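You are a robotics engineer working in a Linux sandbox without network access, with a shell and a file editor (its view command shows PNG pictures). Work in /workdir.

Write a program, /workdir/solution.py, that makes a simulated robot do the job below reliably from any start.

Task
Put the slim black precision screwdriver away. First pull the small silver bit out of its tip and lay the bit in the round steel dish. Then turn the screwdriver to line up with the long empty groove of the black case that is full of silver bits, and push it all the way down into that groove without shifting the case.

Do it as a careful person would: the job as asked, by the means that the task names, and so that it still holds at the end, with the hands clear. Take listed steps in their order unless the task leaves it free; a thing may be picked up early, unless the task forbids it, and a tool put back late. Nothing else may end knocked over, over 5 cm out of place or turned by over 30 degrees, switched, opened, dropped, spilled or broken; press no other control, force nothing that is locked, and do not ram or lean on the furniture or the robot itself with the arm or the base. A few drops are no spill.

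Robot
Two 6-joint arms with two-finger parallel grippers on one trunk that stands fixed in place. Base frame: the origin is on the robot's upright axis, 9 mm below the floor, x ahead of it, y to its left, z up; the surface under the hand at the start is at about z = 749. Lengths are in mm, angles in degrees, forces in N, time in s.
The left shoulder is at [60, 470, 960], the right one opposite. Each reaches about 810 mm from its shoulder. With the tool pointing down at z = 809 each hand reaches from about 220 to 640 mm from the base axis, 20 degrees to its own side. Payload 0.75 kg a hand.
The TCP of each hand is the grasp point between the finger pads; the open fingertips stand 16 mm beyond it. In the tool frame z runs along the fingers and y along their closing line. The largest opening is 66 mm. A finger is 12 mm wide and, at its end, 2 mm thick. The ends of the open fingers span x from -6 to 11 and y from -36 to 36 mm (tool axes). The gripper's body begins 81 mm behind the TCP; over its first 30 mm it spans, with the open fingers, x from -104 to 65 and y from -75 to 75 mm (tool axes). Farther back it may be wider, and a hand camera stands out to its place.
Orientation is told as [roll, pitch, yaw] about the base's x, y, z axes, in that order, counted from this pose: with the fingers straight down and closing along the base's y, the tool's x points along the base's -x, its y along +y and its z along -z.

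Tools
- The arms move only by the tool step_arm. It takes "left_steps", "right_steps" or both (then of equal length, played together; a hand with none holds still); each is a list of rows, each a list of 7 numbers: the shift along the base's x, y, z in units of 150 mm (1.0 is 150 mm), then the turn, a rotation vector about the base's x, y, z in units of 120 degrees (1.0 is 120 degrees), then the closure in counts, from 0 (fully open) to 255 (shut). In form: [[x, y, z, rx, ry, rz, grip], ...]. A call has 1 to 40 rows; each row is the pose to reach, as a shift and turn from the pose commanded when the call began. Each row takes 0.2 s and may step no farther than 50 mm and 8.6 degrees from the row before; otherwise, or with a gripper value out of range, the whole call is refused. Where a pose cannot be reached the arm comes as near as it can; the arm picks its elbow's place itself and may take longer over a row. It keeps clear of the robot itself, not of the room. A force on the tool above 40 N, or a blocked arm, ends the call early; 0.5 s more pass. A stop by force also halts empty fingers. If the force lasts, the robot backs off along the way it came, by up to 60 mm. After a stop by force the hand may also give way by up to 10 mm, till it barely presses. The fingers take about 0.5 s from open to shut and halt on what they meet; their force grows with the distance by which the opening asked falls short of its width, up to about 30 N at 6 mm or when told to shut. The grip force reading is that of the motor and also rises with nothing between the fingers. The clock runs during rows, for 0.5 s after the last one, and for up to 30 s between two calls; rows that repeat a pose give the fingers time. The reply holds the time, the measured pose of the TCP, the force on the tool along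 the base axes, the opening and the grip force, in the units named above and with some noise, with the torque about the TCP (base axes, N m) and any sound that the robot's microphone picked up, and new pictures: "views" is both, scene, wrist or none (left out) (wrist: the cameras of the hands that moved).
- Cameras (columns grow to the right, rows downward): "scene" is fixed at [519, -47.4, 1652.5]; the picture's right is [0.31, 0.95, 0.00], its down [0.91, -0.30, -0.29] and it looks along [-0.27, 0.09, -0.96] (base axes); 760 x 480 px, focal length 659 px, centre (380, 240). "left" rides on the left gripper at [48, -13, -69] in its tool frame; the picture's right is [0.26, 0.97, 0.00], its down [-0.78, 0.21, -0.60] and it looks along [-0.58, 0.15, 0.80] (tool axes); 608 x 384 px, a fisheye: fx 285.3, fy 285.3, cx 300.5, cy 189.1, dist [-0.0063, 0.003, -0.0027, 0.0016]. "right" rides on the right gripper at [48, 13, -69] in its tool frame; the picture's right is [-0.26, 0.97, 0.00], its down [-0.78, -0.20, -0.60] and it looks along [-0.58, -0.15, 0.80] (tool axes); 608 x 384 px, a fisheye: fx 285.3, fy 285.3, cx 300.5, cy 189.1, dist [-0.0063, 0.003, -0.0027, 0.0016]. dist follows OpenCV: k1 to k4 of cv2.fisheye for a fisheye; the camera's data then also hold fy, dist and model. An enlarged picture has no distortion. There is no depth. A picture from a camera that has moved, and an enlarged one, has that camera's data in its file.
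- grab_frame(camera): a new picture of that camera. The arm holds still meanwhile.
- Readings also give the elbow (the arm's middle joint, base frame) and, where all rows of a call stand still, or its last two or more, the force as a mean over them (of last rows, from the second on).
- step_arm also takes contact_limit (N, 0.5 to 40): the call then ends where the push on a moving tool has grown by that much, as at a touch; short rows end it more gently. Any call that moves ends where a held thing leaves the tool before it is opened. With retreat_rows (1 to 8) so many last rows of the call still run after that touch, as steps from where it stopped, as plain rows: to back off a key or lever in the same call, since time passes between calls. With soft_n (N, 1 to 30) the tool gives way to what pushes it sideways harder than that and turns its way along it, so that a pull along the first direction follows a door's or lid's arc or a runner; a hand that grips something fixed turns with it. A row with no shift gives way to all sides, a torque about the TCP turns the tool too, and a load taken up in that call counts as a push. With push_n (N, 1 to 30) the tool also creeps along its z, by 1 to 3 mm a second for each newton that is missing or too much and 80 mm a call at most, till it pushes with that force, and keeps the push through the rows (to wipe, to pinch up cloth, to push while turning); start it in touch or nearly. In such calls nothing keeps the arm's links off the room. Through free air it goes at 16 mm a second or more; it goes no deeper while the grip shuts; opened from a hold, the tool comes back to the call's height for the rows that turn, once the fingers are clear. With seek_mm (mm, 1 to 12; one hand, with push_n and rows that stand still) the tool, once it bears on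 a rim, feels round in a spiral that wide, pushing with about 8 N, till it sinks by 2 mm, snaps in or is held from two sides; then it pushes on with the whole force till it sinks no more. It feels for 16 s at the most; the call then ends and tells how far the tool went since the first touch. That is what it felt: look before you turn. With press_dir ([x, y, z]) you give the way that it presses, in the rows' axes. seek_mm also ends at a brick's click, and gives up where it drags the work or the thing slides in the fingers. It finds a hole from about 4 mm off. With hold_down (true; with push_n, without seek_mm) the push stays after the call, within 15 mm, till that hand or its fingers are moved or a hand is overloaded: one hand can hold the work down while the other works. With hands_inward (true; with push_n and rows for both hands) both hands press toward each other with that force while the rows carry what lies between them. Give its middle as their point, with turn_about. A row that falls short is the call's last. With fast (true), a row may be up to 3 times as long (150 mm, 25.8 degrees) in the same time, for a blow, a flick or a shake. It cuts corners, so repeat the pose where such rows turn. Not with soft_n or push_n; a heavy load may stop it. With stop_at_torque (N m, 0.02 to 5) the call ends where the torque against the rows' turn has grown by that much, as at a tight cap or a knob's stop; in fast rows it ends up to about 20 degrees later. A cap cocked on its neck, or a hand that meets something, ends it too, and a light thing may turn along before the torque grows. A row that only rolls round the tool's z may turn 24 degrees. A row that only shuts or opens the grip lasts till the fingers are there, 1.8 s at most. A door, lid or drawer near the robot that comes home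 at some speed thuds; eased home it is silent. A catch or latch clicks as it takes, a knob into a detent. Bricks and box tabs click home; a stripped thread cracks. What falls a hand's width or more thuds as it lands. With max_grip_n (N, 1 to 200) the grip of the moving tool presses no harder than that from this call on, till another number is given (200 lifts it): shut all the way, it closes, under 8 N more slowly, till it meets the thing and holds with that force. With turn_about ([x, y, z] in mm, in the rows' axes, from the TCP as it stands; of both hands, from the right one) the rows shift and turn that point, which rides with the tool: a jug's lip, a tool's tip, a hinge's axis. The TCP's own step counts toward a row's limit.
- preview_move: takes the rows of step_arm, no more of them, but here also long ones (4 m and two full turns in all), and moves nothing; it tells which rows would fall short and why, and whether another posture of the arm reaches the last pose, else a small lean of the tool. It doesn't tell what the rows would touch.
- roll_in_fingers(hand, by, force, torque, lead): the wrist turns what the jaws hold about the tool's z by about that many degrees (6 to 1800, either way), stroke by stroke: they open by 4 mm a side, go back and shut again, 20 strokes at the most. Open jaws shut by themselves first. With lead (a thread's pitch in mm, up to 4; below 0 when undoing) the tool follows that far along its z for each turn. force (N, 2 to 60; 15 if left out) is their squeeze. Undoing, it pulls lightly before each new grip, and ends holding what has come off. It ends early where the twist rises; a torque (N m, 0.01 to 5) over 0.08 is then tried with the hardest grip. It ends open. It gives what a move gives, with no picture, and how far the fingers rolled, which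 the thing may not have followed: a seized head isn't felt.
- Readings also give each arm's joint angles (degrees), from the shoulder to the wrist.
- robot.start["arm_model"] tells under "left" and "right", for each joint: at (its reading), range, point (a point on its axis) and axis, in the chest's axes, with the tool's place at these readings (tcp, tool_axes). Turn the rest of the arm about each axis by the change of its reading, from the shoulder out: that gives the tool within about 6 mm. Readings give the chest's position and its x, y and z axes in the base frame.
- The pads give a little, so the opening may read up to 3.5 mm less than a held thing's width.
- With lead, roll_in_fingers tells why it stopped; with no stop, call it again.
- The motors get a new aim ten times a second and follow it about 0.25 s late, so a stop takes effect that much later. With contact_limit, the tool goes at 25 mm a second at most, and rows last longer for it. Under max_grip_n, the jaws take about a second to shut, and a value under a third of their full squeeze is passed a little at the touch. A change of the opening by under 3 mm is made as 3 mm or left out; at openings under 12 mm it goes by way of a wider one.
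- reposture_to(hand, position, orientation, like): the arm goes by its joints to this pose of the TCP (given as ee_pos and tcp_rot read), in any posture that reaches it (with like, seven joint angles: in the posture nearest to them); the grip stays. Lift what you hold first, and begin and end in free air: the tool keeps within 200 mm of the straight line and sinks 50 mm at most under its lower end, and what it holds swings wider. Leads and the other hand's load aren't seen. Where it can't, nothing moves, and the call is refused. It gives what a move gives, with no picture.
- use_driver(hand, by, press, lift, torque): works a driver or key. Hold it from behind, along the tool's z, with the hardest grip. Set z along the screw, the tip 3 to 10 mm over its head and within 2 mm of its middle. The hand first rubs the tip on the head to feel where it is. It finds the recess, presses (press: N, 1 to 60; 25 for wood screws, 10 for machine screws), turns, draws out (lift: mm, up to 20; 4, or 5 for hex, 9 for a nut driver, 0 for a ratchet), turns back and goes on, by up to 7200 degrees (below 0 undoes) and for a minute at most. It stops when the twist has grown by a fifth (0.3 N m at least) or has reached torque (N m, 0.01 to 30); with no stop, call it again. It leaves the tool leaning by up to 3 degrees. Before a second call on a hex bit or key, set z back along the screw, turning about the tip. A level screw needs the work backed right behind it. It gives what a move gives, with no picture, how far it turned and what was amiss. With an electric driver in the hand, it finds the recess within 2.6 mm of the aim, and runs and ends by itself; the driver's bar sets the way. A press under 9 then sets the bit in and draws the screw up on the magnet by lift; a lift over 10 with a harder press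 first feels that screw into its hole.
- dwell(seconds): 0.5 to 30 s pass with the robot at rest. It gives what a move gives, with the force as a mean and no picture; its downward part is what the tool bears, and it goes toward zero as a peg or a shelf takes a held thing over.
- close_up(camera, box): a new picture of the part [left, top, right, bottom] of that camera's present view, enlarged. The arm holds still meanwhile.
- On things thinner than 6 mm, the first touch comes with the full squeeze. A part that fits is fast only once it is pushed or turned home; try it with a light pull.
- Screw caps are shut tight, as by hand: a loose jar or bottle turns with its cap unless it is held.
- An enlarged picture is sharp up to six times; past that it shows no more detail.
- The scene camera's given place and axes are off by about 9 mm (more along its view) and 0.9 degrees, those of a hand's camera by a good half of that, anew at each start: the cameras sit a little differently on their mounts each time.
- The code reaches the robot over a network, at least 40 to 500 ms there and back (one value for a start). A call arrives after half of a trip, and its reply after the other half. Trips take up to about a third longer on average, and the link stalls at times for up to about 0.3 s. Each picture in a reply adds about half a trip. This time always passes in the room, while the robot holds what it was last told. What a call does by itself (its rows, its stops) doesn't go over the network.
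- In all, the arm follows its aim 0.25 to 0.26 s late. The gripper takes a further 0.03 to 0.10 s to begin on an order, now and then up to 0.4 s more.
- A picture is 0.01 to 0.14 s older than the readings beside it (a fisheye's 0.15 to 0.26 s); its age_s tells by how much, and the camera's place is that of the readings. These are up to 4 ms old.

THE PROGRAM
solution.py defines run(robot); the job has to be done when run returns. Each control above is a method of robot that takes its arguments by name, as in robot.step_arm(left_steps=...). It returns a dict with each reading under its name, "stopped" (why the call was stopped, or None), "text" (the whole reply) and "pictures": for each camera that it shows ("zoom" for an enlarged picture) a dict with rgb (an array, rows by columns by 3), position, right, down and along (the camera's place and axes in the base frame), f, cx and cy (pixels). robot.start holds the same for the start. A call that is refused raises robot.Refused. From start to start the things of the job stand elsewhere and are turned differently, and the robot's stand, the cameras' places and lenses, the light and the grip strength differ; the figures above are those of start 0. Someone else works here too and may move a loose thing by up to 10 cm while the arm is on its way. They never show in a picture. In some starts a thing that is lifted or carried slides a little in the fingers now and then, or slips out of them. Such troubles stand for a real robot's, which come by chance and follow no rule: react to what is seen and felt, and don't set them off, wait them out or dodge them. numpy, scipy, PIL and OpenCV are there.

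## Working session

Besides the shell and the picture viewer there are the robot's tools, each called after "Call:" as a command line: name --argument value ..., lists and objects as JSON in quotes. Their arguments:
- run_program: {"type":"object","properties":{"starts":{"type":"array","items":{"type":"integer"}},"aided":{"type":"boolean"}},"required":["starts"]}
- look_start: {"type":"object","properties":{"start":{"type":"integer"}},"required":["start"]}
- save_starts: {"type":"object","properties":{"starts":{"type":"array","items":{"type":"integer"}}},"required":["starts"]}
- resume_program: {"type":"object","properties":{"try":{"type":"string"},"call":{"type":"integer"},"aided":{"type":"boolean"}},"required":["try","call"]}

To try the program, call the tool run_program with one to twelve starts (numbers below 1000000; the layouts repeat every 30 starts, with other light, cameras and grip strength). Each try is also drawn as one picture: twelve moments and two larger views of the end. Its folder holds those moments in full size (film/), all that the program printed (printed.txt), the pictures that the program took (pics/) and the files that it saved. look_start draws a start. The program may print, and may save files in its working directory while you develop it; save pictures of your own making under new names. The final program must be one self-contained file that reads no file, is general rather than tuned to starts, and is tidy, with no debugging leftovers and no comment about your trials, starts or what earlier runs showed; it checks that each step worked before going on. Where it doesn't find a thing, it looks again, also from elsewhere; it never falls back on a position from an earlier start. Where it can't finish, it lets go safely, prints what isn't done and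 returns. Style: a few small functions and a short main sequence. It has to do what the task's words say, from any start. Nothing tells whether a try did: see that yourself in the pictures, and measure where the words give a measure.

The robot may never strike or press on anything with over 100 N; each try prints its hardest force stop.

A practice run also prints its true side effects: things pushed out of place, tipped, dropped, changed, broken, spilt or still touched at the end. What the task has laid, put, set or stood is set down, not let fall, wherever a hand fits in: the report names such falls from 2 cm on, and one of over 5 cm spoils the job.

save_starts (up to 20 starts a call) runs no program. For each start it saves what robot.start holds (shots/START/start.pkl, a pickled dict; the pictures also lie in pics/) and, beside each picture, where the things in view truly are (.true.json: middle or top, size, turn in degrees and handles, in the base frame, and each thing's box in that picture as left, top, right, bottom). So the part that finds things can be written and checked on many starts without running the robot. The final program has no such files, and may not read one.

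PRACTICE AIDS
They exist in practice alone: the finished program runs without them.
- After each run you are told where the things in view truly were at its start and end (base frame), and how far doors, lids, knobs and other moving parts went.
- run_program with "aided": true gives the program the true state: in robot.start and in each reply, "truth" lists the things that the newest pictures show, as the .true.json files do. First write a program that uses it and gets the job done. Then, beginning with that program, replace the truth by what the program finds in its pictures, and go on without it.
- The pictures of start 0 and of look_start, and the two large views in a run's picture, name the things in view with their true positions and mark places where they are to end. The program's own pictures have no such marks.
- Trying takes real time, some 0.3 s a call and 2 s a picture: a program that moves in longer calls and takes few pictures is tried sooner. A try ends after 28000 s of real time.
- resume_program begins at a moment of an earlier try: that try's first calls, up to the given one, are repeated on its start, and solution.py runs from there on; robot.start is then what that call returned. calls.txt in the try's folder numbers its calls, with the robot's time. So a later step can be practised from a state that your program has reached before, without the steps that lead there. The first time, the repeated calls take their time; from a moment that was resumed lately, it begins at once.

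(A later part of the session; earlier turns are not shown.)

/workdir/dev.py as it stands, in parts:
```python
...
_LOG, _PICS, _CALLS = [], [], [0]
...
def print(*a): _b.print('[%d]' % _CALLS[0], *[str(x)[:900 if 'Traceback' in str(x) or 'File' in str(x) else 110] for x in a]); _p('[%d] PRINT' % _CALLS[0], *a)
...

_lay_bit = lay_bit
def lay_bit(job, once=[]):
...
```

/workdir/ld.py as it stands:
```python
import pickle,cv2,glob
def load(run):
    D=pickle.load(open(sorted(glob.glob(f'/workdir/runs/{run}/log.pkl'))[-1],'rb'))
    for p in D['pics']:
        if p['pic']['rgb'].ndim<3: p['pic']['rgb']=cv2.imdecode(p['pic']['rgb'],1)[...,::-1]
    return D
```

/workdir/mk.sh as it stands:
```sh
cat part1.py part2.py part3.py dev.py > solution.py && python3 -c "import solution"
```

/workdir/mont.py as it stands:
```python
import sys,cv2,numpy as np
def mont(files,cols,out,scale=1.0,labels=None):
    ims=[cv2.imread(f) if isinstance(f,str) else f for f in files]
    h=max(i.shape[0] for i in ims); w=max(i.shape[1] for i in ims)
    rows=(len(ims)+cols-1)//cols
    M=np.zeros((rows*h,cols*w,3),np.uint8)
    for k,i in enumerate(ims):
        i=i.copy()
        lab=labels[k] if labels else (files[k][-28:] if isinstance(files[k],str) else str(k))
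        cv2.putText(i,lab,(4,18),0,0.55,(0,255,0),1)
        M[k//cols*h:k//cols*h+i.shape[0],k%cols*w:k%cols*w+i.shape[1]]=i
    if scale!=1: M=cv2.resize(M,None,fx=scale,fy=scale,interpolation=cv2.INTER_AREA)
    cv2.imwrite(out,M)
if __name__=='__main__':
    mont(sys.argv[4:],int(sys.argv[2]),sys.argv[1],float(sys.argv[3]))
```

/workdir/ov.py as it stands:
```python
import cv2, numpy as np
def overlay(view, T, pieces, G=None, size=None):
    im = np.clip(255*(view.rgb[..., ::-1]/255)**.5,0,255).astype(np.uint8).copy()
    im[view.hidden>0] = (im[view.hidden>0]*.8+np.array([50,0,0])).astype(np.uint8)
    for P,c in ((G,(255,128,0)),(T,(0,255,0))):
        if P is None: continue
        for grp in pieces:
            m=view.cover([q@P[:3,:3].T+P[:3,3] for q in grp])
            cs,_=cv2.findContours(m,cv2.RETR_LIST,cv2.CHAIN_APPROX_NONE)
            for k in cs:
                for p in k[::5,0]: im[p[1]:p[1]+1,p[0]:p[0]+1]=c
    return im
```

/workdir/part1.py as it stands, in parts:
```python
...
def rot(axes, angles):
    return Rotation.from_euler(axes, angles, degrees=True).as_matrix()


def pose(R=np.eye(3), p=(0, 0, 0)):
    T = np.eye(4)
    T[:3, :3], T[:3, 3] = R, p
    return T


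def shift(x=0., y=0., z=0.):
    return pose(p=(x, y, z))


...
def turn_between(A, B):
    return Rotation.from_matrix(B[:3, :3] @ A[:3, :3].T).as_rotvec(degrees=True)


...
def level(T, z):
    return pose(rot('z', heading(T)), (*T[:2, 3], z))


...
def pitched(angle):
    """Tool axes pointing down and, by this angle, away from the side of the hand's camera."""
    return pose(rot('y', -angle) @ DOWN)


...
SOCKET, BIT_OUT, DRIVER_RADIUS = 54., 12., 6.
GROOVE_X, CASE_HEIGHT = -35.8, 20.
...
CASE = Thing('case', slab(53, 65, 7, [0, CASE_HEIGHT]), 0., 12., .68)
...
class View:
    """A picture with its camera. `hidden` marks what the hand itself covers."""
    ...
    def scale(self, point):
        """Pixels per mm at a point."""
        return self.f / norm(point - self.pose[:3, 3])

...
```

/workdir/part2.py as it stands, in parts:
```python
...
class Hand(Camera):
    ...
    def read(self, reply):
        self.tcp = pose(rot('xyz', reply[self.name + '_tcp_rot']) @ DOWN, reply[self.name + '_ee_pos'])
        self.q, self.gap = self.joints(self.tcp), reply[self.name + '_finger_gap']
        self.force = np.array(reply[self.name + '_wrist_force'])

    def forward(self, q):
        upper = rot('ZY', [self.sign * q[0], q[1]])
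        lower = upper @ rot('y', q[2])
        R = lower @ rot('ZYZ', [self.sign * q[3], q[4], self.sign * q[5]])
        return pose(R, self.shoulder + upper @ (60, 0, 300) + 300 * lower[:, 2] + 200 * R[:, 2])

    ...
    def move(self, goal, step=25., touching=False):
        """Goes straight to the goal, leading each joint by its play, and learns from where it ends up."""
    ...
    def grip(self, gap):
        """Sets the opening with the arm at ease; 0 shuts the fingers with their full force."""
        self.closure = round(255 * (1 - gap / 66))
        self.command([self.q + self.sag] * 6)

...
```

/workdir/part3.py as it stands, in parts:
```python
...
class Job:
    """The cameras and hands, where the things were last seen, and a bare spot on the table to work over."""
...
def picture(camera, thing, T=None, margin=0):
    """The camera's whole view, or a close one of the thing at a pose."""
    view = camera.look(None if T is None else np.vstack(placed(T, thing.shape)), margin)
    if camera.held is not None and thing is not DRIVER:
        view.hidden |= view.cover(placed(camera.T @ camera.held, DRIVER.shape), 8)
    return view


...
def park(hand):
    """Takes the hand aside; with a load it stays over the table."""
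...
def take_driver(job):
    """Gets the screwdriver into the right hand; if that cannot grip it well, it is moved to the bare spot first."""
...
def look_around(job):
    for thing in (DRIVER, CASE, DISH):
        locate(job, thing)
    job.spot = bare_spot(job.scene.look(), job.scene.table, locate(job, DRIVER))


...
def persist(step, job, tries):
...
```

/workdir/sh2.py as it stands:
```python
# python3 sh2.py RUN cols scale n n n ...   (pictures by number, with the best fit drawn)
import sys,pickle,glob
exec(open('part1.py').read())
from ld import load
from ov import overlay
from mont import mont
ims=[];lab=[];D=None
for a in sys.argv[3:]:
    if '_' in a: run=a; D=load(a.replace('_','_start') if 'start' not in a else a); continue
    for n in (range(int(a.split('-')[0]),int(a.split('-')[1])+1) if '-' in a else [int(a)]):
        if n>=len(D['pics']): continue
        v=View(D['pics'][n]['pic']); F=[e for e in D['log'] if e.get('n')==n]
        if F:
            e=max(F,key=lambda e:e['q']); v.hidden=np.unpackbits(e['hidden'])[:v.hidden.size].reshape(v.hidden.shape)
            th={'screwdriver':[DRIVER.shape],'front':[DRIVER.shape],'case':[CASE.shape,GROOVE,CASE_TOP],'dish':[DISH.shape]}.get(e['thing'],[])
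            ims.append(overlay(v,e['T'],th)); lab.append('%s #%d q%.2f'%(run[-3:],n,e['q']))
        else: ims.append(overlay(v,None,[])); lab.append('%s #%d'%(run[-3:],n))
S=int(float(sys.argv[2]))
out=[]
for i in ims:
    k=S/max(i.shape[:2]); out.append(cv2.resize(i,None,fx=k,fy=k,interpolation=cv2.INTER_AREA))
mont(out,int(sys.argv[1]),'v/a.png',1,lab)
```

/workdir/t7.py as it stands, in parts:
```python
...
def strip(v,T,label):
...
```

View /workdir/v/a.png

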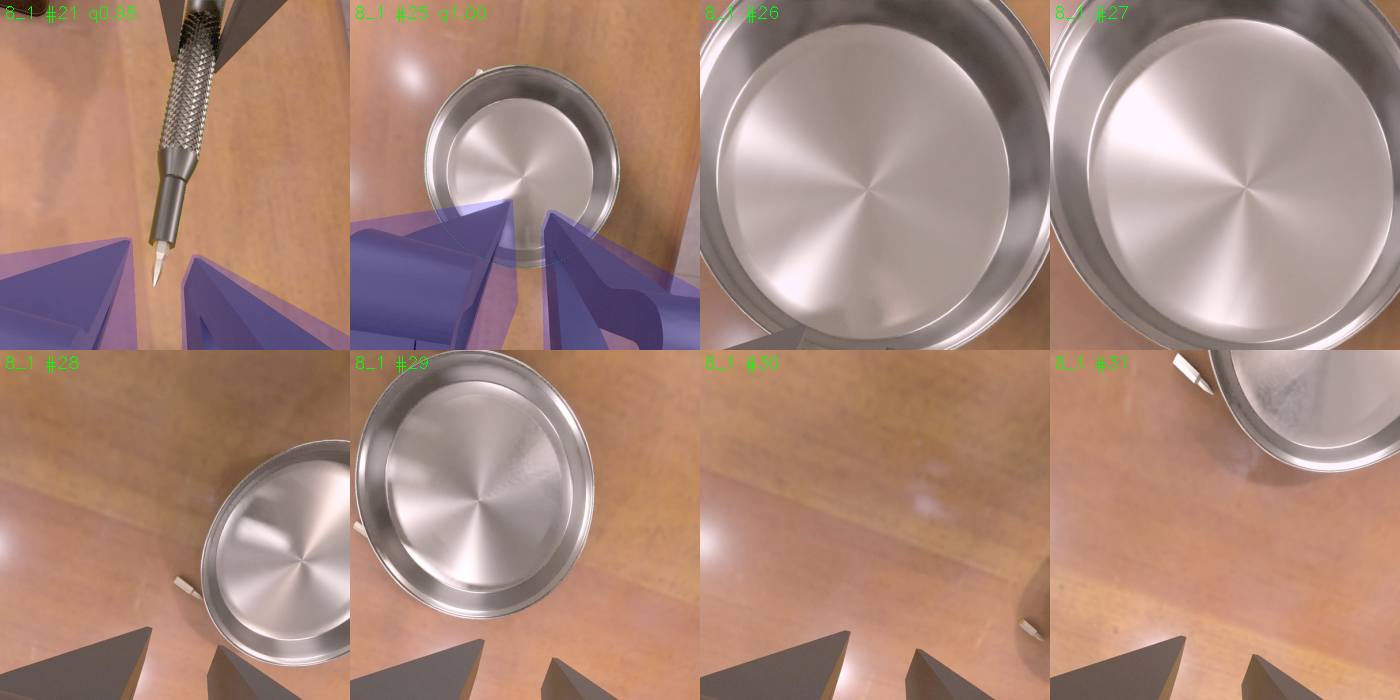

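```bash
cd /workdir && python3 - <<'E'
s=open('dev.py').read()
s=s[:s.index('_lay_bit = lay_bit')]
open('dev.py','w').write(s)
open('mk.sh','w').write('cat part1.py part2.py part3.py dev.py $1 > solution.py && python3 -c "import solution"\n')
open('hook1.py','w').write('''
def _run(robot):
    job = Job(robot); right = job.right
    look_around(job); C = job.places['case']
    v = picture(job.scene, CASE, C, 80); _LOG.append(dict(ref=v.n, case=C))
    for step in (measure_fingers, pull_bit): persist(step, job, 8)
    park(job.left)
    rng = np.random.default_rng(int(abs(C[0, 3]) * 100))
    mouth = shift(GROOVE_X, 0, CASE_HEIGHT + DRIVER_RADIUS) @ pose(rot('z', 90)) @ shift(-2.5, 1, 5)
    for k in range(4):
        take_driver(job)
        goal = level(C, right.table) @ mouth @ shift(-52, -25, 82) @ inv(right.held)
        f = rng.uniform(.35, 1)
        A = pose(rot('z', 75), (*job.spot[:2], right.table + 75)) @ inv(right.held)
        right.move(A); right.move(pose(goal[:3, :3], (A * (1 - f) + goal * f)[:3, 3]))
        job.places['screwdriver'] = right.T @ right.held
        right.held = None; right.grip(20); park(right)
        v = picture(job.scene, CASE, C, 80)
        r = robot.grab_frame(camera='scene'); _LOG.append(dict(drop=v.n, truth=[t for t in r.get('truth', []) if 'precision' in t['name'] or 'case' in t['name']]))
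        print('dropped', round(f, 2))
run0 = _run
def _run(robot):
    try: run0(robot)
    except Trouble as t: print(t)
''')
E
sh mk.sh hook1.py
```

```text
(no output)
```

Call:
run_program --starts '[31,36,42,46,51]' --aided true

```text
start 31: the program ran to its end; ended at 264 s after 198 calls; force stops 0; side effects: driver is still touched; picture: runs/029_start31/film.png
truly, at the start (base frame, mm): precision screwdriver middle [478.0, 7.0, 744.0], turned 3.0 degrees; steel parts dish middle [342.0, 250.0, 752.0], turned 93.0 degrees; bit case groove top [380.0, -135.0, 744.0], turned 163.0 degrees; nut socket bit middle [399.0, -195.0, 758.0], turned 163.0 degrees; nut socket bit middle [413.0, -199.0, 758.0], turned 163.0 degrees; nut socket bit middle [385.0, -191.0, 758.0], turned 163.0 degrees; nut socket bit middle [427.0, -204.0, 758.0], turned 163.0 degrees; nut socket bit middle [440.0, -208.0, 758.0], turned 163.0 degrees; thick hex bit middle [402.0, -185.0, 758.0], turned 163.0 degrees; thick hex bit middle [416.0, -189.0, 758.0], turned 163.0 degrees; thick hex bit middle [388.0, -181.0, 758.0], turned 163.0 degrees; thick hex bit middle [430.0, -193.0, 758.0], turned 163.0 degrees; thick hex bit middle [444.0, -197.0, 758.0], turned 163.0 degrees; thin hex bit middle [405.0, -174.0, 758.0], turned 163.0 degrees; thin hex bit middle [419.0, -179.0, 758.0], turned 163.0 degrees; thin hex bit middle [391.0, -170.0, 758.0], turned 163.0 degrees
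truly, at the end (base frame, mm): precision screwdriver middle [338.0, 11.0, 816.0], turned 146.0 degrees; steel parts dish middle [342.0, 250.0, 752.0], turned 93.0 degrees; bit case groove top [380.0, -135.0, 744.0], turned 163.0 degrees; cross-head bit middle [291.0, 80.0, 739.0], turned 78.0 degrees; pointed bit middle [414.0, -97.0, 758.0], turned 163.0 degrees; pointed bit middle [427.0, -101.0, 758.0], turned 163.0 degrees; thin hex bit middle [407.0, -118.0, 758.0], turned 163.0 degrees; flat-tip bit middle [424.0, -112.0, 758.0], turned 163.0 degrees; thick hex bit middle [404.0, -128.0, 758.0], turned 163.0 degrees; pointed bit middle [441.0, -106.0, 758.0], turned 163.0 degrees; thin hex bit middle [421.0, -122.0, 758.0], turned 163.0 degrees; nut socket bit middle [401.0, -139.0, 758.0], turned 163.0 degrees; flat-tip bit middle [438.0, -116.0, 758.0], turned 163.0 degrees; thick hex bit middle [418.0, -133.0, 758.0], turned 163.0 degrees; thin hex bit middle [435.0, -126.0, 758.0], turned 163.0 degrees; pointed bit middle [398.0, -149.0, 758.0], turned 163.0 degrees
truly, parts that move: checker test button slides from 0 (shut) to 2 (open) mm: -0 at the start, -0 to -0 on the way, -0 at the end; charger start button slides from 0 (shut) to 2 (open) mm: -0 at the start, -0 to -0 on the way, -0 at the end
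[106] pull_bit: the left arm was stopped: stopped in row 5 (left hand): the held thing left the tool; the commanded 
[122] pull_bit: the front is no longer where the left hand saw it
[137] pull_bit: the front is no longer where the left hand saw it
[148] pull_bit: the front is no longer where the left hand saw it
[163] pull_bit: the front is no longer where the left hand saw it
[174] pull_bit: the front is no longer where the left hand saw it
[186] pull_bit: the front is no longer where the left hand saw it
[198] pull_bit: the front is no longer where the left hand saw it
[198] the front is no longer where the left hand saw it

start 36: the program ran to its end; ended at 299 s after 189 calls; force stops 0; side effects: driver/cap is still touched; driver was not pressed home; picture: runs/029_start36/film.png
truly, at the start (base frame, mm): precision screwdriver middle [489.0, 48.0, 743.0], turned 0.0 degrees; steel parts dish middle [389.0, 215.0, 751.0], turned -116.0 degrees; bit case groove top [384.0, -89.0, 744.0], turned 160.0 degrees; nut socket bit middle [386.0, -145.0, 758.0], turned 160.0 degrees; nut socket bit middle [399.0, -150.0, 758.0], turned 160.0 degrees; nut socket bit middle [413.0, -155.0, 758.0], turned 160.0 degrees; nut socket bit middle [404.0, -94.0, 758.0], turned 160.0 degrees; nut socket bit middle [418.0, -98.0, 758.0], turned 160.0 degrees; nut socket bit middle [427.0, -160.0, 758.0], turned 160.0 degrees; nut socket bit middle [432.0, -103.0, 758.0], turned 160.0 degrees; nut socket bit middle [440.0, -164.0, 758.0], turned 160.0 degrees; bit case middle [417.0, -101.0, 746.0], turned 160.0 degrees; kitchen scale tare button middle [570.0, -239.0, 756.0], slid to -0.0 (shut 0.0, open 2.0); checker test button middle [635.0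, 146.0, 764.0], slid to -0.0 (shut 0.0, open 2.0); spare chassis middle [625.0, 2.0, 745.0], turned -5.0 degrees; battery checker middle [651.0, 175.0, 752.0], turned -5.0 degrees
truly, at the end (base frame, mm): precision screwdriver middle [236.0, 114.0, 743.0], turned -79.0 degrees; steel parts dish middle [389.0, 215.0, 751.0], turned -116.0 degrees; bit case groove top [384.0, -89.0, 744.0], turned 160.0 degrees; nut socket bit middle [386.0, -145.0, 758.0], turned 160.0 degrees; nut socket bit middle [399.0, -150.0, 758.0], turned 160.0 degrees; nut socket bit middle [413.0, -155.0, 758.0], turned 160.0 degrees; nut socket bit middle [427.0, -160.0, 758.0], turned 160.0 degrees; thick hex bit middle [389.0, -134.0, 758.0], turned 160.0 degrees; thick hex bit middle [403.0, -139.0, 758.0], turned 160.0 degrees; thick hex bit middle [417.0, -144.0, 758.0], turned 160.0 degrees; nut socket bit middle [440.0, -164.0, 758.0], turned 160.0 degrees; thin hex bit middle [393.0, -124.0, 758.0], turned 160.0 degrees; thin hex bit middle [407.0, -129.0, 758.0], turned 160.0 degrees; thick hex bit middle [430.0, -149.0, 758.0], turned 160.0 degrees; thin hex bit middle [420.0, -134.0, 758.0], turned 160.0 degrees; thick hex bit middle [444.0, -154.0, 758.0], turned 160.0 degrees
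truly, parts that move: kitchen scale tare button slides from 0 (shut) to 2 (open) mm: -0 at the start, -0 to -0 on the way, -0 at the end; checker test button slides from 0 (shut) to 2 (open) mm: -0 at the start, -0 to -0 on the way, -0 at the end; charger start button slides from 0 (shut) to 2 (open) mm: -0 at the start, -0 to -0 on the way, -0 at the end
[111] dropped 0.38
[182] dropped 0.87
[189] the right hand cannot reach the screwdriver

start 42: the program ran to its end; ended at 257 s after 175 calls; force stops 0; side effects: driver/cap is still touched; picture: runs/029_start42/film.png
truly, at the start (base frame, mm): precision screwdriver middle [495.0, 3.0, 754.0], turned 1.0 degrees; steel parts dish middle [386.0, 207.0, 762.0], turned 128.0 degrees; bit case groove top [391.0, -136.0, 755.0], turned 161.0 degrees; nut socket bit middle [394.0, -191.0, 769.0], turned 161.0 degrees; nut socket bit middle [407.0, -196.0, 769.0], turned 161.0 degrees; nut socket bit middle [421.0, -201.0, 769.0], turned 161.0 degrees; nut socket bit middle [435.0, -206.0, 769.0], turned 161.0 degrees; bit case middle [425.0, -147.0, 758.0], turned 161.0 degrees; kitchen scale tare button middle [579.0, -284.0, 767.0], slid to -0.0 (shut 0.0, open 2.0); cross-head bit middle [551.0, 4.0, 753.0], turned 1.0 degrees; kitchen scale middle [669.0, -236.0, 757.0], turned -94.0 degrees; spare chassis middle [632.0, -42.0, 756.0], turned -4.0 degrees; brass tip cleaner middle [627.0, 615.0, 759.0], turned -4.0 degrees; solder reel middle [651.0, 549.0, 759.0], turned 16.0 degrees; solder wick spool middle [696.0, 607.0, 751.0], turned 46.0 degrees
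truly, at the end (base frame, mm): precision screwdriver middle [257.0, -31.0, 754.0], turned -165.0 degrees; steel parts dish middle [386.0, 207.0, 762.0], turned 128.0 degrees; bit case groove top [391.0, -136.0, 755.0], turned 161.0 degrees; cross-head bit middle [335.0, 318.0, 848.0], turned 117.0 degrees; bit case middle [425.0, -147.0, 758.0], turned 161.0 degrees; motor driver board middle [623.0, 354.0, 754.0], turned -4.0 degrees; spare chassis middle [632.0, -42.0, 756.0], turned -4.0 degrees; checker test button middle [640.0, 102.0, 775.0], slid to -0.0 (shut 0.0, open 2.0); battery checker middle [656.0, 131.0, 763.0], turned -4.0 degrees; soldering iron stand middle [674.0, 441.0, 771.0], turned -4.0 degrees; charger start button middle [711.0, 253.0, 775.0], slid to -0.0 (shut 0.0, open 2.0); kitchen scale tare button middle [579.0, -284.0, 767.0], slid to -0.0 (shut 0.0, open 2.0); battery charger middle [727.0, 281.0, 763.0], turned -4.0 degrees; solder reel middle [651.0, 549.0, 759.0], turned 16.0 degrees; soldering iron middle [706.0, 438.0, 783.0], turned -1.0 degrees; brass tip cleaner middle [627.0, 615.0, 759.0], turned -4.0 degrees
truly, parts that move: kitchen scale tare button slides from 0 (shut) to 2 (open) mm: -0 at the start, -0 to -0 on the way, -0 at the end; charger start button slides from 0 (shut) to 2 (open) mm: -0 at the start, -0 to -0 on the way, -0 at the end; checker test button slides from 0 (shut) to 2 (open) mm: -0 at the start, -0 to -0 on the way, -0 at the end
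[38] pull_bit: the right arm was stopped: stopped in row 4 (right hand): the held thing left the tool; the commande
[127] dropped 0.37
[175] the screwdriver is no longer where the right hand saw it

start 46: the program ran to its end; ended at 289 s after 160 calls; force stops 2, the hardest at 61 N; side effects: driver was not pressed home; picture: runs/029_start46/film.png
truly, at the start (base frame, mm): precision screwdriver middle [440.0, 112.0, 743.0], turned 7.0 degrees; steel parts dish middle [354.0, 344.0, 751.0], turned 117.0 degrees; bit case groove top [351.0, -37.0, 744.0], turned 167.0 degrees; nut socket bit middle [360.0, -92.0, 758.0], turned 167.0 degrees; nut socket bit middle [374.0, -95.0, 758.0], turned 167.0 degrees; thick hex bit middle [362.0, -81.0, 758.0], turned 167.0 degrees; nut socket bit middle [388.0, -99.0, 758.0], turned 167.0 degrees; nut socket bit middle [402.0, -102.0, 758.0], turned 167.0 degrees; nut socket bit middle [416.0, -105.0, 758.0], turned 167.0 degrees; nut socket bit middle [372.0, -39.0, 758.0], turned 167.0 degrees; nut socket bit middle [386.0, -42.0, 758.0], turned 167.0 degrees; nut socket bit middle [401.0, -46.0, 758.0], turned 167.0 degrees; bit case middle [386.0, -45.0, 746.0], turned 167.0 degrees; kitchen scale tare button middle [554.0, -165.0, 756.0], slid to -0.0 (shut 0.0, open 2.0); checker test button middle [574.0, 226.0, 764.0], slid to -0.0 (shut 0.0, open 2.0); kitchen scale middle [638.0, -107.0, 746.0], turned -88.0 degrees
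truly, at the end (base frame, mm): precision screwdriver middle [276.0, 68.0, 743.0], turned -90.0 degrees; steel parts dish middle [354.0, 344.0, 751.0], turned 117.0 degrees; bit case groove top [351.0, -37.0, 744.0], turned 167.0 degrees; pliers middle [627.0, -475.0, 744.0], turned 102.0 degrees; kitchen scale tare button middle [554.0, -165.0, 756.0], slid to -0.0 (shut 0.0, open 2.0); soldering iron stand middle [572.0, 566.0, 760.0], turned 2.0 degrees; nut socket bit middle [416.0, -105.0, 758.0], turned 167.0 degrees
truly, parts that move: kitchen scale tare button slides from 0 (shut) to 2 (open) mm: -0 at the start, -0 to -0 on the way, -0 at the end; checker test button slides from 0 (shut) to 2 (open) mm: -0 at the start, -0 to -0 on the way, -0 at the end; charger start button slides from 0 (shut) to 2 (open) mm: -0 at the start, -0 to -0 on the way, -0 at the end; small spray bottle trigger turns from 0 (shut) to 20 (open) degrees: -0 at the start, -0 to -0 on the way, -0 at the end; dial turns from 0 (shut) to 355 (open) degrees: 0 at the start, 0 to 0 on the way, 0 at the end
[80] pull_bit: the right hand missed the screwdriver
[112] pull_bit: the screwdriver is no longer where the right hand saw it
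[145] pull_bit: the right hand does not see the screwdriver
[158] pull_bit: the right arm was stopped: stopped in row 15 (right hand): the force on the tool passed its limit at
[160] the right arm was stopped: stopped in row 3 (right hand): the force on the tool passed its limit at 61 N (the

start 51: the program ran to its end; ended at 127 s after 88 calls; force stops 0; side effects: driver/cap is still touched; driver was not pressed home; picture: runs/029_start51/film.png
truly, at the start (base frame, mm): precision screwdriver middle [472.0, 8.0, 754.0], turned 1.0 degrees; steel parts dish middle [363.0, 187.0, 762.0], turned 144.0 degrees; bit case groove top [368.0, -130.0, 755.0], turned 161.0 degrees; nut socket bit middle [370.0, -185.0, 769.0], turned 161.0 degrees; nut socket bit middle [384.0, -190.0, 769.0], turned 161.0 degrees; nut socket bit middle [397.0, -195.0, 769.0], turned 161.0 degrees; nut socket bit middle [411.0, -200.0, 769.0], turned 161.0 degrees; thick hex bit middle [374.0, -175.0, 769.0], turned 161.0 degrees; thick hex bit middle [387.0, -180.0, 769.0], turned 161.0 degrees; thick hex bit middle [401.0, -185.0, 769.0], turned 161.0 degrees; nut socket bit middle [425.0, -205.0, 769.0], turned 161.0 degrees; thin hex bit middle [377.0, -165.0, 769.0], turned 161.0 degrees; thin hex bit middle [391.0, -170.0, 769.0], turned 161.0 degrees; thick hex bit middle [415.0, -190.0, 769.0], turned 161.0 degrees; thin hex bit middle [405.0, -174.0, 769.0], turned 161.0 degrees; flat-tip bit middle [381.0, -154.0, 769.0], turned 161.0 degrees
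truly, at the end (base frame, mm): precision screwdriver middle [363.0, -143.0, 767.0], turned 144.0 degrees; steel parts dish middle [363.0, 187.0, 762.0], turned 144.0 degrees; bit case groove top [368.0, -130.0, 755.0], turned 161.0 degrees; nut socket bit middle [370.0, -185.0, 769.0], turned 161.0 degrees; thick hex bit middle [374.0, -175.0, 769.0], turned 161.0 degrees; nut socket bit middle [384.0, -190.0, 769.0], turned 161.0 degrees; thin hex bit middle [377.0, -165.0, 769.0], turned 161.0 degrees; thick hex bit middle [387.0, -180.0, 769.0], turned 161.0 degrees; nut socket bit middle [397.0, -195.0, 769.0], turned 161.0 degrees; flat-tip bit middle [381.0, -154.0, 769.0], turned 161.0 degrees; thin hex bit middle [391.0, -170.0, 769.0], turned 161.0 degrees; pointed bit middle [385.0, -144.0, 769.0], turned 161.0 degrees; thick hex bit middle [401.0, -185.0, 769.0], turned 161.0 degrees; flat-tip bit middle [395.0, -159.0, 769.0], turned 161.0 degrees; nut socket bit middle [388.0, -134.0, 769.0], turned 161.0 degrees; nut socket bit middle [411.0, -200.0, 769.0], turned 161.0 degrees
truly, parts that move: charger start button slides from 0 (shut) to 2 (open) mm: -0 at the start, -0 to -0 on the way, -0 at the end; checker test button slides from 0 (shut) to 2 (open) mm: -0 at the start, -0 to -0 on the way, -0 at the end
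[71] dropped 0.8
[88] the right hand does not see the screwdriver
```

```bash
cd /workdir && cat > nt.sh <<'E'
# sh nt.sh RUN from to : notes between two calls, best fit of each picture only
python3 - "$@" <<'P'
import sys,re
run,a,b=sys.argv[1].replace('_','_start'),int(sys.argv[2]),int(sys.argv[3])
import pickle
D=pickle.load(open(f'/workdir/runs/{run}/log.pkl','rb')); out=[]; 
for l in open(f'/workdir/runs/{run}/notes.txt'):
    l=re.sub(r' +',' ',l.strip()).replace('[ ','[').replace(' ]',']')
    m=re.match(r'#(\d+) \w+ d\d+ q(\S+)',l)
    if m:
        if not a<=D['pics'][int(m[1])]['call']<=b: continue
        if out and out[-1][0]==m[1]:
            if float(m[2])>out[-1][1]: out[-1]=(m[1],float(m[2]),l)
        else: out.append((m[1],float(m[2]),l))
    m=re.match(r'\[(\d+)\]',l)
    if m and a<=int(m[1])<=b and ' down ' not in l and 'STOPPED' not in l: out.append((0,0,l))
for o in out: print(o[2][:125])
P
E
sh nt.sh 029_31 95 125; sh nt.sh 029_46 30 160
```

```text
#25 front d7 q0.95 [334. 8.3 818.4] [0.4 0.3 -5.4] [0.6 -0.2 -0.1]
#26 front d5 q0.97 [334.1 8. 818.4] [0.1 -0.2 -0.] [0.1 -0. -0.1]
#27 front d4 q0.96 [334.5 7.7 818.4] [0.3 -0.3 0.1] [-0.1 0. -0.]
[104] at pinch [58.5 0.7 -4.] want [58.5 0. -4.5]
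[105] pinched 2.9
[106] SOUND heard: pop, thud
[106] PRINT pull_bit: the left arm was stopped: stopped in row 5 (left hand): the held thing left the tool; the commanded pos
[111] held q 0.05 0.25 11.3 [-13.5 -0.5 -6.5] [-14.7 -2.3 -5.] [1.3 2. 1.6]
#29 front d15 q0.66 [338.3 16.4 845.7] [-6.8 -13.1 30.7] [6.1 -1.8 -1.3]
#30 front d6 q0.27 [340.5 6.7 852.2] [2.2 -9.7 6.5] [1. -0.2 5.6]
[122] PRINT pull_bit: the front is no longer where the left hand saw it
[34] at grasp [-8.3 -0.5 -5.5] want [-8. 0. -3.9] [3.6 -6.9 14.]
[37] held q 0.74 0.92 11.5 [-10.9 -0.1 -3.9] [-10.4 0.4 -5.6] [0.1 -0.2 0.4]
#19 screw d12 q0.99 [282.3 55.3 751.] [-6.7 1.3 5.] [0. 1.8 -1.2]
#20 screw d10 q0.88 [284.3 58.9 749.7] [2. 3.6 -1.2] [-0. -0.8 -0.3]
#21 screw d6 q0.84 [283.9 60.7 750.] [-0.4 1.8 0.3] [-0. -0.1 -0.1]
[78] at grasp [-19.5 2.2 28.1] want [-8. 0. -3.9] [-6.1 -18.1 10.6]
[80] PRINT pull_bit: the right hand missed the screwdriver
#23 screw d12 q0.94 [283. 55.2 749.7] [14.2 1.2 -18.3] [0. 1.7 -0.9]
#24 screw d11 q0.73 [285.8 58.7 748.9] [2.8 3.5 -0.7] [-0. -0.2 -0.7]
#25 screw d13 q0.22 [296.8 43.3 745.8] [11.1 -15.4 -3.1] [0.3 3.4 -5.8]
[112] PRINT pull_bit: the screwdriver is no longer where the right hand saw it
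[145] PRINT pull_bit: the right hand does not see the screwdriver
#32 screw d12 q0.98 [281.6 69.9 757.8] [-4.6 -3.5 -10.2] [0. -6.1 0.7]
[158] PRINT pull_bit: the right arm was stopped: stopped in row 15 (right hand): the force on the tool passed its limit at 51
[160] PRINT the right arm was stopped: stopped in row 3 (right hand): the force on the tool passed its limit at 61 N (the rea
```

```bash
cd /workdir && python3 - <<'E'
from ld import load
import numpy as np
np.set_printoptions(precision=2,suppress=True,linewidth=150)
D=load('029_start46')
C=[e for e in D['log'] if 'call' in e and 'fn' in e]
for e in C:
    r=e['r']
    if 60<=e['call']<=80 and 'right_steps' in e['kw']: print(e['call'],r.get('right_ee_pos'),r.get('right_tcp_rot'),np.array(r.get('right_joint angles'))[[0,1,3,4,5,6]],r['right_wrist_force'], len(e['kw']['right_steps']),(np.array(e['kw']['right_steps'][-1][:6])*([150]*3+[120]*3)).round(0))
print([e['r']['text'] for e in C if e['call']==75][0][:300])
E
python3 sh2.py 4 350 029_31 28-30 029_42 40
```

```text
61 [262.6, 55.9, 789.6] [1.2, -24.5, -1.9] [ 77.1  50.5  65.9 -27.5  60.4  91.8] [-6.5, -21.2, 11.0] 4 [ 18.  -1. -59.  -2.  -1.  -0.]
62 [262.6, 56.0, 789.6] [1.2, -24.5, -1.9] [ 77.1  50.5  65.9 -27.5  60.4  91.8] [-6.5, -20.5, 11.8] 3 [  0.  -3. -10.  -1.   0.  -0.]
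63 [262.6, 56.1, 789.6] [1.2, -24.5, -1.9] [ 77.1  50.5  65.9 -27.5  60.3  91.8] [-7.1, -20.1, 11.2] 3 [  1.  -3. -10.  -1.   0.  -0.]
64 [262.7, 56.1, 789.6] [1.2, -24.5, -1.9] [ 77.1  50.5  65.9 -27.5  60.3  91.8] [-6.8, -19.7, 11.1] 3 [  1.  -4. -10.  -1.   0.  -0.]
65 [262.7, 56.1, 789.6] [1.3, -24.5, -1.9] [ 77.1  50.5  65.9 -27.5  60.3  91.8] [-6.9, -19.0, 11.7] 3 [  0.  -4. -10.  -1.   0.  -0.]
66 [262.7, 56.2, 789.7] [1.3, -24.5, -1.9] [ 77.1  50.5  65.9 -27.5  60.3  91.8] [-6.3, -20.0, 11.5] 3 [ 0. -3. -9. -1.  0. -0.]
67 [262.7, 56.2, 789.7] [1.3, -24.5, -1.9] [ 77.1  50.5  65.9 -27.5  60.3  91.8] [-6.5, -19.3, 10.3] 3 [  0.  -4. -10.  -1.   0.  -0.]
68 [262.7, 56.3, 789.7] [1.3, -24.5, -1.9] [ 77.1  50.5  65.9 -27.5  60.3  91.8] [-5.6, -18.5, 11.3] 3 [  0.  -4. -10.  -1.   0.  -0.]
70 [262.8, 56.3, 789.7] [1.3, -24.5, -1.9] [ 77.1  50.5  65.9 -27.5  60.3  91.8] [-6.4, -18.8, 10.4] 4 [ 10.  -2. -27.  -1.   0.   0.]
71 [262.8, 56.4, 789.7] [1.3, -24.5, -1.9] [ 77.1  50.5  65.9 -27.5  60.3  91.8] [-6.2, -18.0, 10.2] 4 [ 10.  -5. -27.  -1.   0.  -0.]
72 [262.8, 56.4, 789.7] [1.3, -24.5, -1.9] [ 77.1  50.5  65.9 -27.6  60.3  91.8] [-5.2, -19.4, 11.1] 4 [  9.  -7. -27.  -1.   0.  -0.]
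73 [262.8, 56.4, 789.7] [1.3, -24.5, -1.9] [ 77.1  50.5  65.9 -27.6  60.3  91.8] [-6.4, -18.1, 11.1] 4 [  9.  -9. -27.  -1.   0.  -0.]
74 [262.8, 56.4, 789.7] [1.3, -24.5, -1.9] [ 77.1  50.5  65.8 -27.6  60.3  91.8] [-6.0, -18.5, 10.0] 4 [  8. -11. -27.  -1.   1.  -0.]
75 [262.8, 56.4, 789.7] [1.4, -24.5, -1.9] [ 77.1  50.5  65.8 -27.6  60.3  91.8] [-6.2, -18.6, 11.2] 4 [  7. -13. -27.  -1.   1.  -0.]
76 [263.1, 56.8, 789.7] [1.4, -24.5, -1.9] [ 77.1  50.5  65.8 -27.6  60.3  91.9] [-6.1, -19.3, 11.3] 4 [  6. -14. -27.  -1.   1.  -0.]
77 [263.1, 56.8, 789.7] [1.4, -24.5, -2.0] [ 77.1  50.5  65.8 -27.6  60.3  91.9] [-5.8, -18.0, 11.5] 4 [  4. -16. -26.  -1.   1.  -0.]
78 [263.1, 56.8, 789.7] [1.4, -24.5, -2.0] [ 77.1  50.5  65.8 -27.6  60.3  91.9] [-6.1, -18.1, 10.6] 6 [  2. -19. -28.  -1.   1.  -0.]
79 [268.1, 79.5, 817.5] [2.1, -25.3, -2.7] [ 77.4  53.   55.5 -26.7  67.   89.2] [-3.3, -18.2, 2.2] 6 [-0. 25. 36.  1. -1.  0.]
80 [275.9, 101.9, 838.1] [3.1, -26.4, -3.1] [ 77.4  57.5  42.9 -26.6  73.4  86. ] [-6.3, -29.4, 1.2] 6 [10. 22. 21.  0. -1. -0.]
time_s: 124.6
left_ee_pos: [212.6, 483.2, 981.6]
left_tcp_rot: [-8.5, 4.9, -11.8]
left_wrist_force: [8.9, 0.6, 3.4]
left_wrist_torque: [-0.13, 0.41, 0.0]
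left_finger_gap: 25.5
left_grip_force: 0.1
left_joint angles: [-12.4, -32.9, 0.0, 135.6, 5.7, 85.4, -24.7]
left_elbow: [-50.0, 445.9, 1244.0]
righ
```

View /workdir/v/a.png

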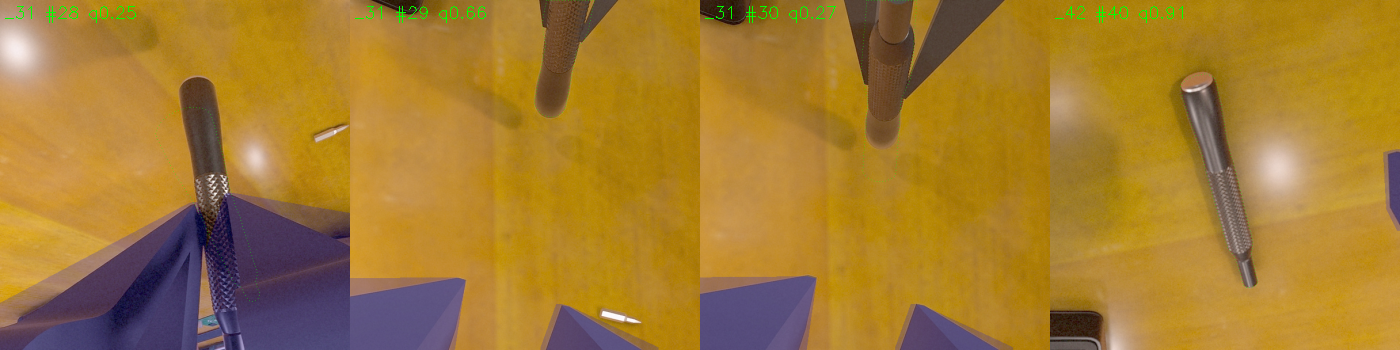

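```bash
cd /workdir && python3 - <<'E'
from ld import load
D=load('029_start46')
C=[e for e in D['log'] if 'call' in e and 'fn' in e]
for c in (61,75,79): print([e['r']['text'] for e in C if e['call']==c][0].split('right_elbow')[1][:600]); 
print([e['r'].keys() for e in C if e['call']==c])
E
cat > hook2.py <<'E'
def _run(robot):
    job = Job(robot); right = job.right
    _b.print([j['range'] for j in robot._r.start['arm_model']['right']['joints']] if 'joints' in robot._r.start['arm_model']['right'] else str(robot._r.start['arm_model']['right'])[:900])
    park(job.left); park(right)
    shown = set()
    def ok(T):
        A, B = right.forward(right.aim), T @ inv(right.tip)
        r = robot.preview_move(right_steps=[[*((B - A)[:3, 3] / 150), *(turn_between(A, B) / 120), 0]])
        t = r['text']; good = 'short' not in t or 'no row' in t.lower()
        if t[:25] not in shown and len(shown) < 4: shown.add(t[:25]); _b.print(t[:400], [k for k in r])
        return good
    for pitch, yaw in ((25, 0), (0, 0), (25, 75), (5, -90), (5, 170)):
        out = []
        for y in (-150, -80, 0, 60):
            lo, hi = 60, 300
            for _ in range(6):
                x = (lo + hi) / 2
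                T = pose(rot('z', yaw), (x, y, 955)) @ pitched(pitch) @ shift(z=216)
                lo, hi = (lo, x) if ok(T) else (x, hi)
            out.append(round(hi))
        _b.print(pitch, yaw, out)
E
sh mk.sh hook2.py
```

```text
: [119.9, -206.9, 1105.0]
right joints allow a turn about the tool's z of: [40.0, 0.0]
chest position: [-0.0, 0.0, 960.0]
chest axes: [[1.0, 0.0, 0.0], [0.0, 1.0, 0.0], [0.0, 0.0, 1.0]]
: [119.9, -206.9, 1105.0]
right hand out of reach, approached as far as the arm can: row 1 (row 1: the arm would meet the robot's body; short by 16.0 mm and 1.0 degrees)
right joints allow a turn about the tool's z of: [40.0, 0.0]
chest position: [-0.0, 0.0, 960.0]
chest axes: [[1.0, 0.0, 0.0], [0.0, 1.0, 0.0], [0.0, 0.0, 1.0]]
: [120.0, -201.1, 1093.1]
right joints allow a turn about the tool's z of: [80.0, -260.0]
chest position: [-0.0, 0.0, 960.0]
chest axes: [[1.0, 0.0, 0.0], [0.0, 1.0, 0.0], [0.0, 0.0, 1.0]]
[dict_keys(['stopped', 'text', 'time_s', 'left_ee_pos', 'left_tcp_rot', 'left_wrist_force', 'left_mean force', 'left_wrist_torque', 'left_finger_gap', 'left_grip_force', 'left_joint angles', 'left_elbow', 'right_ee_pos', 'right_tcp_rot', 'right_wrist_force', 'right_mean force', 'right_wrist_torque', 'right_finger_gap', 'right_grip_force', 'right_joint angles', 'right_elbow', "right joints allow a turn about the tool's z of", 'chest position', 'chest axes', 'truth'])]
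```

Call:
run_program --starts '[46]' --aided true

```text
start 46: the program ran to its end; ended at 65 s after 122 calls; force stops 0; side effects: none; picture: runs/030_start46/film.png
truly, at the start (base frame, mm): precision screwdriver middle [440.0, 112.0, 743.0], turned 7.0 degrees; steel parts dish middle [354.0, 344.0, 751.0], turned 117.0 degrees; bit case groove top [351.0, -37.0, 744.0], turned 167.0 degrees; nut socket bit middle [360.0, -92.0, 758.0], turned 167.0 degrees; nut socket bit middle [374.0, -95.0, 758.0], turned 167.0 degrees; thick hex bit middle [362.0, -81.0, 758.0], turned 167.0 degrees; nut socket bit middle [388.0, -99.0, 758.0], turned 167.0 degrees; nut socket bit middle [402.0, -102.0, 758.0], turned 167.0 degrees; nut socket bit middle [416.0, -105.0, 758.0], turned 167.0 degrees; nut socket bit middle [372.0, -39.0, 758.0], turned 167.0 degrees; nut socket bit middle [386.0, -42.0, 758.0], turned 167.0 degrees; nut socket bit middle [401.0, -46.0, 758.0], turned 167.0 degrees; bit case middle [386.0, -45.0, 746.0], turned 167.0 degrees; kitchen scale tare button middle [554.0, -165.0, 756.0], slid to -0.0 (shut 0.0, open 2.0); checker test button middle [574.0, 226.0, 764.0], slid to -0.0 (shut 0.0, open 2.0); kitchen scale middle [638.0, -107.0, 746.0], turned -88.0 degrees
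truly, at the end (base frame, mm): precision screwdriver middle [440.0, 112.0, 743.0], turned 7.0 degrees; steel parts dish middle [354.0, 344.0, 751.0], turned 117.0 degrees; bit case groove top [351.0, -37.0, 744.0], turned 167.0 degrees; motor driver board middle [530.0, 475.0, 742.0], turned 2.0 degrees; brass tip cleaner middle [507.0, 734.0, 750.0], turned 2.0 degrees; soldering iron stand middle [572.0, 566.0, 760.0], turned 2.0 degrees; solder reel middle [538.0, 671.0, 749.0], turned 22.0 degrees; soldering iron middle [604.0, 567.0, 771.0], turned 5.0 degrees
truly, parts that move: kitchen scale tare button slides from 0 (shut) to 2 (open) mm: -0 at the start, -0 to -0 on the way, -0 at the end; checker test button slides from 0 (shut) to 2 (open) mm: -0 at the start, -0 to -0 on the way, -0 at the end
{'at': [51.75, 16.13, 0.0, 79.93, 0.01, 84.77, 51.64], 'range': [[-175.0, 175.0], [-104.0, 70.0], [0.0, 0.0], [2.0, 178.0], [-175.0, 175.0], [-105.0, 126.0], [-175.0, 175.0]], 'point': [[60.0, -470.0, -48.1], [60.0, -470.0, 0.0], [60.0, -470.0, 0.0], [147.0, -359.6, 271.6], [270.1, -203.4, 250.5], [331.7, -125.4, 240.0], [330.8, -126.5, 135.3]], 'axis': [[0.0, 0.0, 1.0], [-0.7853, 0.6191, 0.0], [0.0, 0.0, 0.0], [-0.7853, 0.6191, 0.0], [0.6157, 0.7809, -0.1055], [-0.7853, 0.6191, 0.0002], [-0.0091, -0.0113, -0.9999]], 'slides': [False, False, False, False, False, False, False], 'tcp': [330.0, -127.6, 40.3], 'tool_axes': [[-1.0, -0.001, 0.0083], [-0.0011, 0.9999, -0.0113], [-0.0083, -0.0113, -0.9999]]}
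right hand would fall short: row 1 (row 1: the arm would meet the robot's body; short by 21.0 mm and 1.0 degrees; no clear posture reaches the last pose from here; it does with the tool turned by [-10.0, 11.0, -4.0] degrees about the base axes) ['stopped', 'text', 'right hand would fall short', 'truth', 'pictures']
every row is in reach ['stopped', 'text', 'every row is in reach', 'truth', 'pictures']
25 0 [188, 188, 191, 191]
0 0 [236, 236, 236, 236]
25 75 [229, 229, 229, 229]
5 -90 [255, 255, 255, 255]
5 170 [240, 240, 240, 240]
```

```bash
cd /workdir && python3 - <<'E'
import glob,pickle,re
for d in sorted(glob.glob('runs/02[7-9]*')):
    D=pickle.load(open(d+'/log.pkl','rb'))
    o=[(e['call'],re.findall(r'(\w+) hand out of reach.*?: .*?: (.*?)[;)]',e['r']['text'])[:1]) for e in D['log'] if 'fn' in e and 'out of reach' in e['r']['text']]
    if o: print(d,len(o),o[:2])
exec(open('part1.py').read())
from ld import load
from mont import mont
D=load('029_start51'); e=[e for e in D['log'] if 'ref' in e][0]; C=e['case']; a=View(D['pics'][e['ref']]['pic']); e=[e for e in D['log'] if 'drop' in e][0]; b=View(D['pics'][e['drop']]['pic']); print(e['truth'][0], a.rgb.shape, a.scale(C[:3,3]))
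g=lambda v:(255*(v.rgb[...,::-1]/255)**.6).astype(np.uint8)
la,lb=(np.log(cv2.GaussianBlur(v.rgb.mean(2),(0,0),1)+10) for v in (a,b))
df=np.clip(128+200*(lb-la),0,255).astype(np.uint8)
mont([g(b),np.dstack([df]*3)],2,'v/a.png',.8,['',''])
E
grep -h "held q" runs/02[78]*/notes.txt | awk '{printf "%s/%s ", $4,$5}'
```

```text
runs/027_start32 1 [(181, [('left', 'joint 6 at its end (1 is at the shoulder')])]
runs/027_start46 15 [(40, [('left', "the arm would meet the robot's body")]), (41, [('left', "the arm would meet the robot's body")])]
runs/029_start46 59 [(40, [('left', "the arm would meet the robot's body")]), (41, [('left', "the arm would meet the robot's body")])]
{'name': 'precision screwdriver', 'centre': [363.0, -143.0, 767.0], 'size': [13.0, 13.0, 108.0], 'yaw': 144.0, 'tilt': 98, 'foot_top_z': [750.0, 784.0]} (480, 760, 3) 1.6340854632967443
0.48/0.93 0.5/0.93 0.9/0.92 1.0/0.25 0.55/0.93 1.0/0.96 0.76/0.95 0.76/0.93 0.87/0.92 0.67/0.87 0.76/0.93 1.0/0.41 0.43/0.9 0.7/0.94 0.65/0.83 0.95/0.55 0.72/0.92 0.75/0.91 0.95/0.96 1.0/0.24 0.65/0.9 0.48/0.94 0.82/0.94 1.0/0.46 0.58/0.92 0.6/0.97 0.75/0.84 0.9/0.46 0.52/0.94 0.62/0.89 0.8/0.92 1.0/0.37 1.0/0.96 0.74/0.94 0.65/0.91 0.95/0.51 0.47/0.92 0.22/0.92 0.78/0.86 1.0/0.44 0.82/0.98 1.0/0.96 0.71/0.91 1.0/0.31 0.35/0.94 0.45/0.69 0.53/0.69 0.42/0.64 0.47/0.66 0.6/0.64 0.86/0.7 0.85/0.66 0.85/0.65 0.41/0.93 0.77/0.82 0.83/0.94 1.0/0.45 0.45/0.9 0.76/0.91 0.39/0.95 0.62/0.9 0.91/0.96 1.0/1.0 0.0/0.9 0.82/0.91 1.0/0.36 0.77/0.96 0.26/0.71 0.2/0.62 0.55/0.38 0.67/0.92 1.0/0.93 0.91/0.97 0.95/0.28 0.89/0.93 0.62/0.92 1.0/0.27 0.53/0.91 1.0/0.94 1.0/0.88 0.95/0.56 0.86/0.95 0.75/0.92 0.81/0.93 1.0/0.47 
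```

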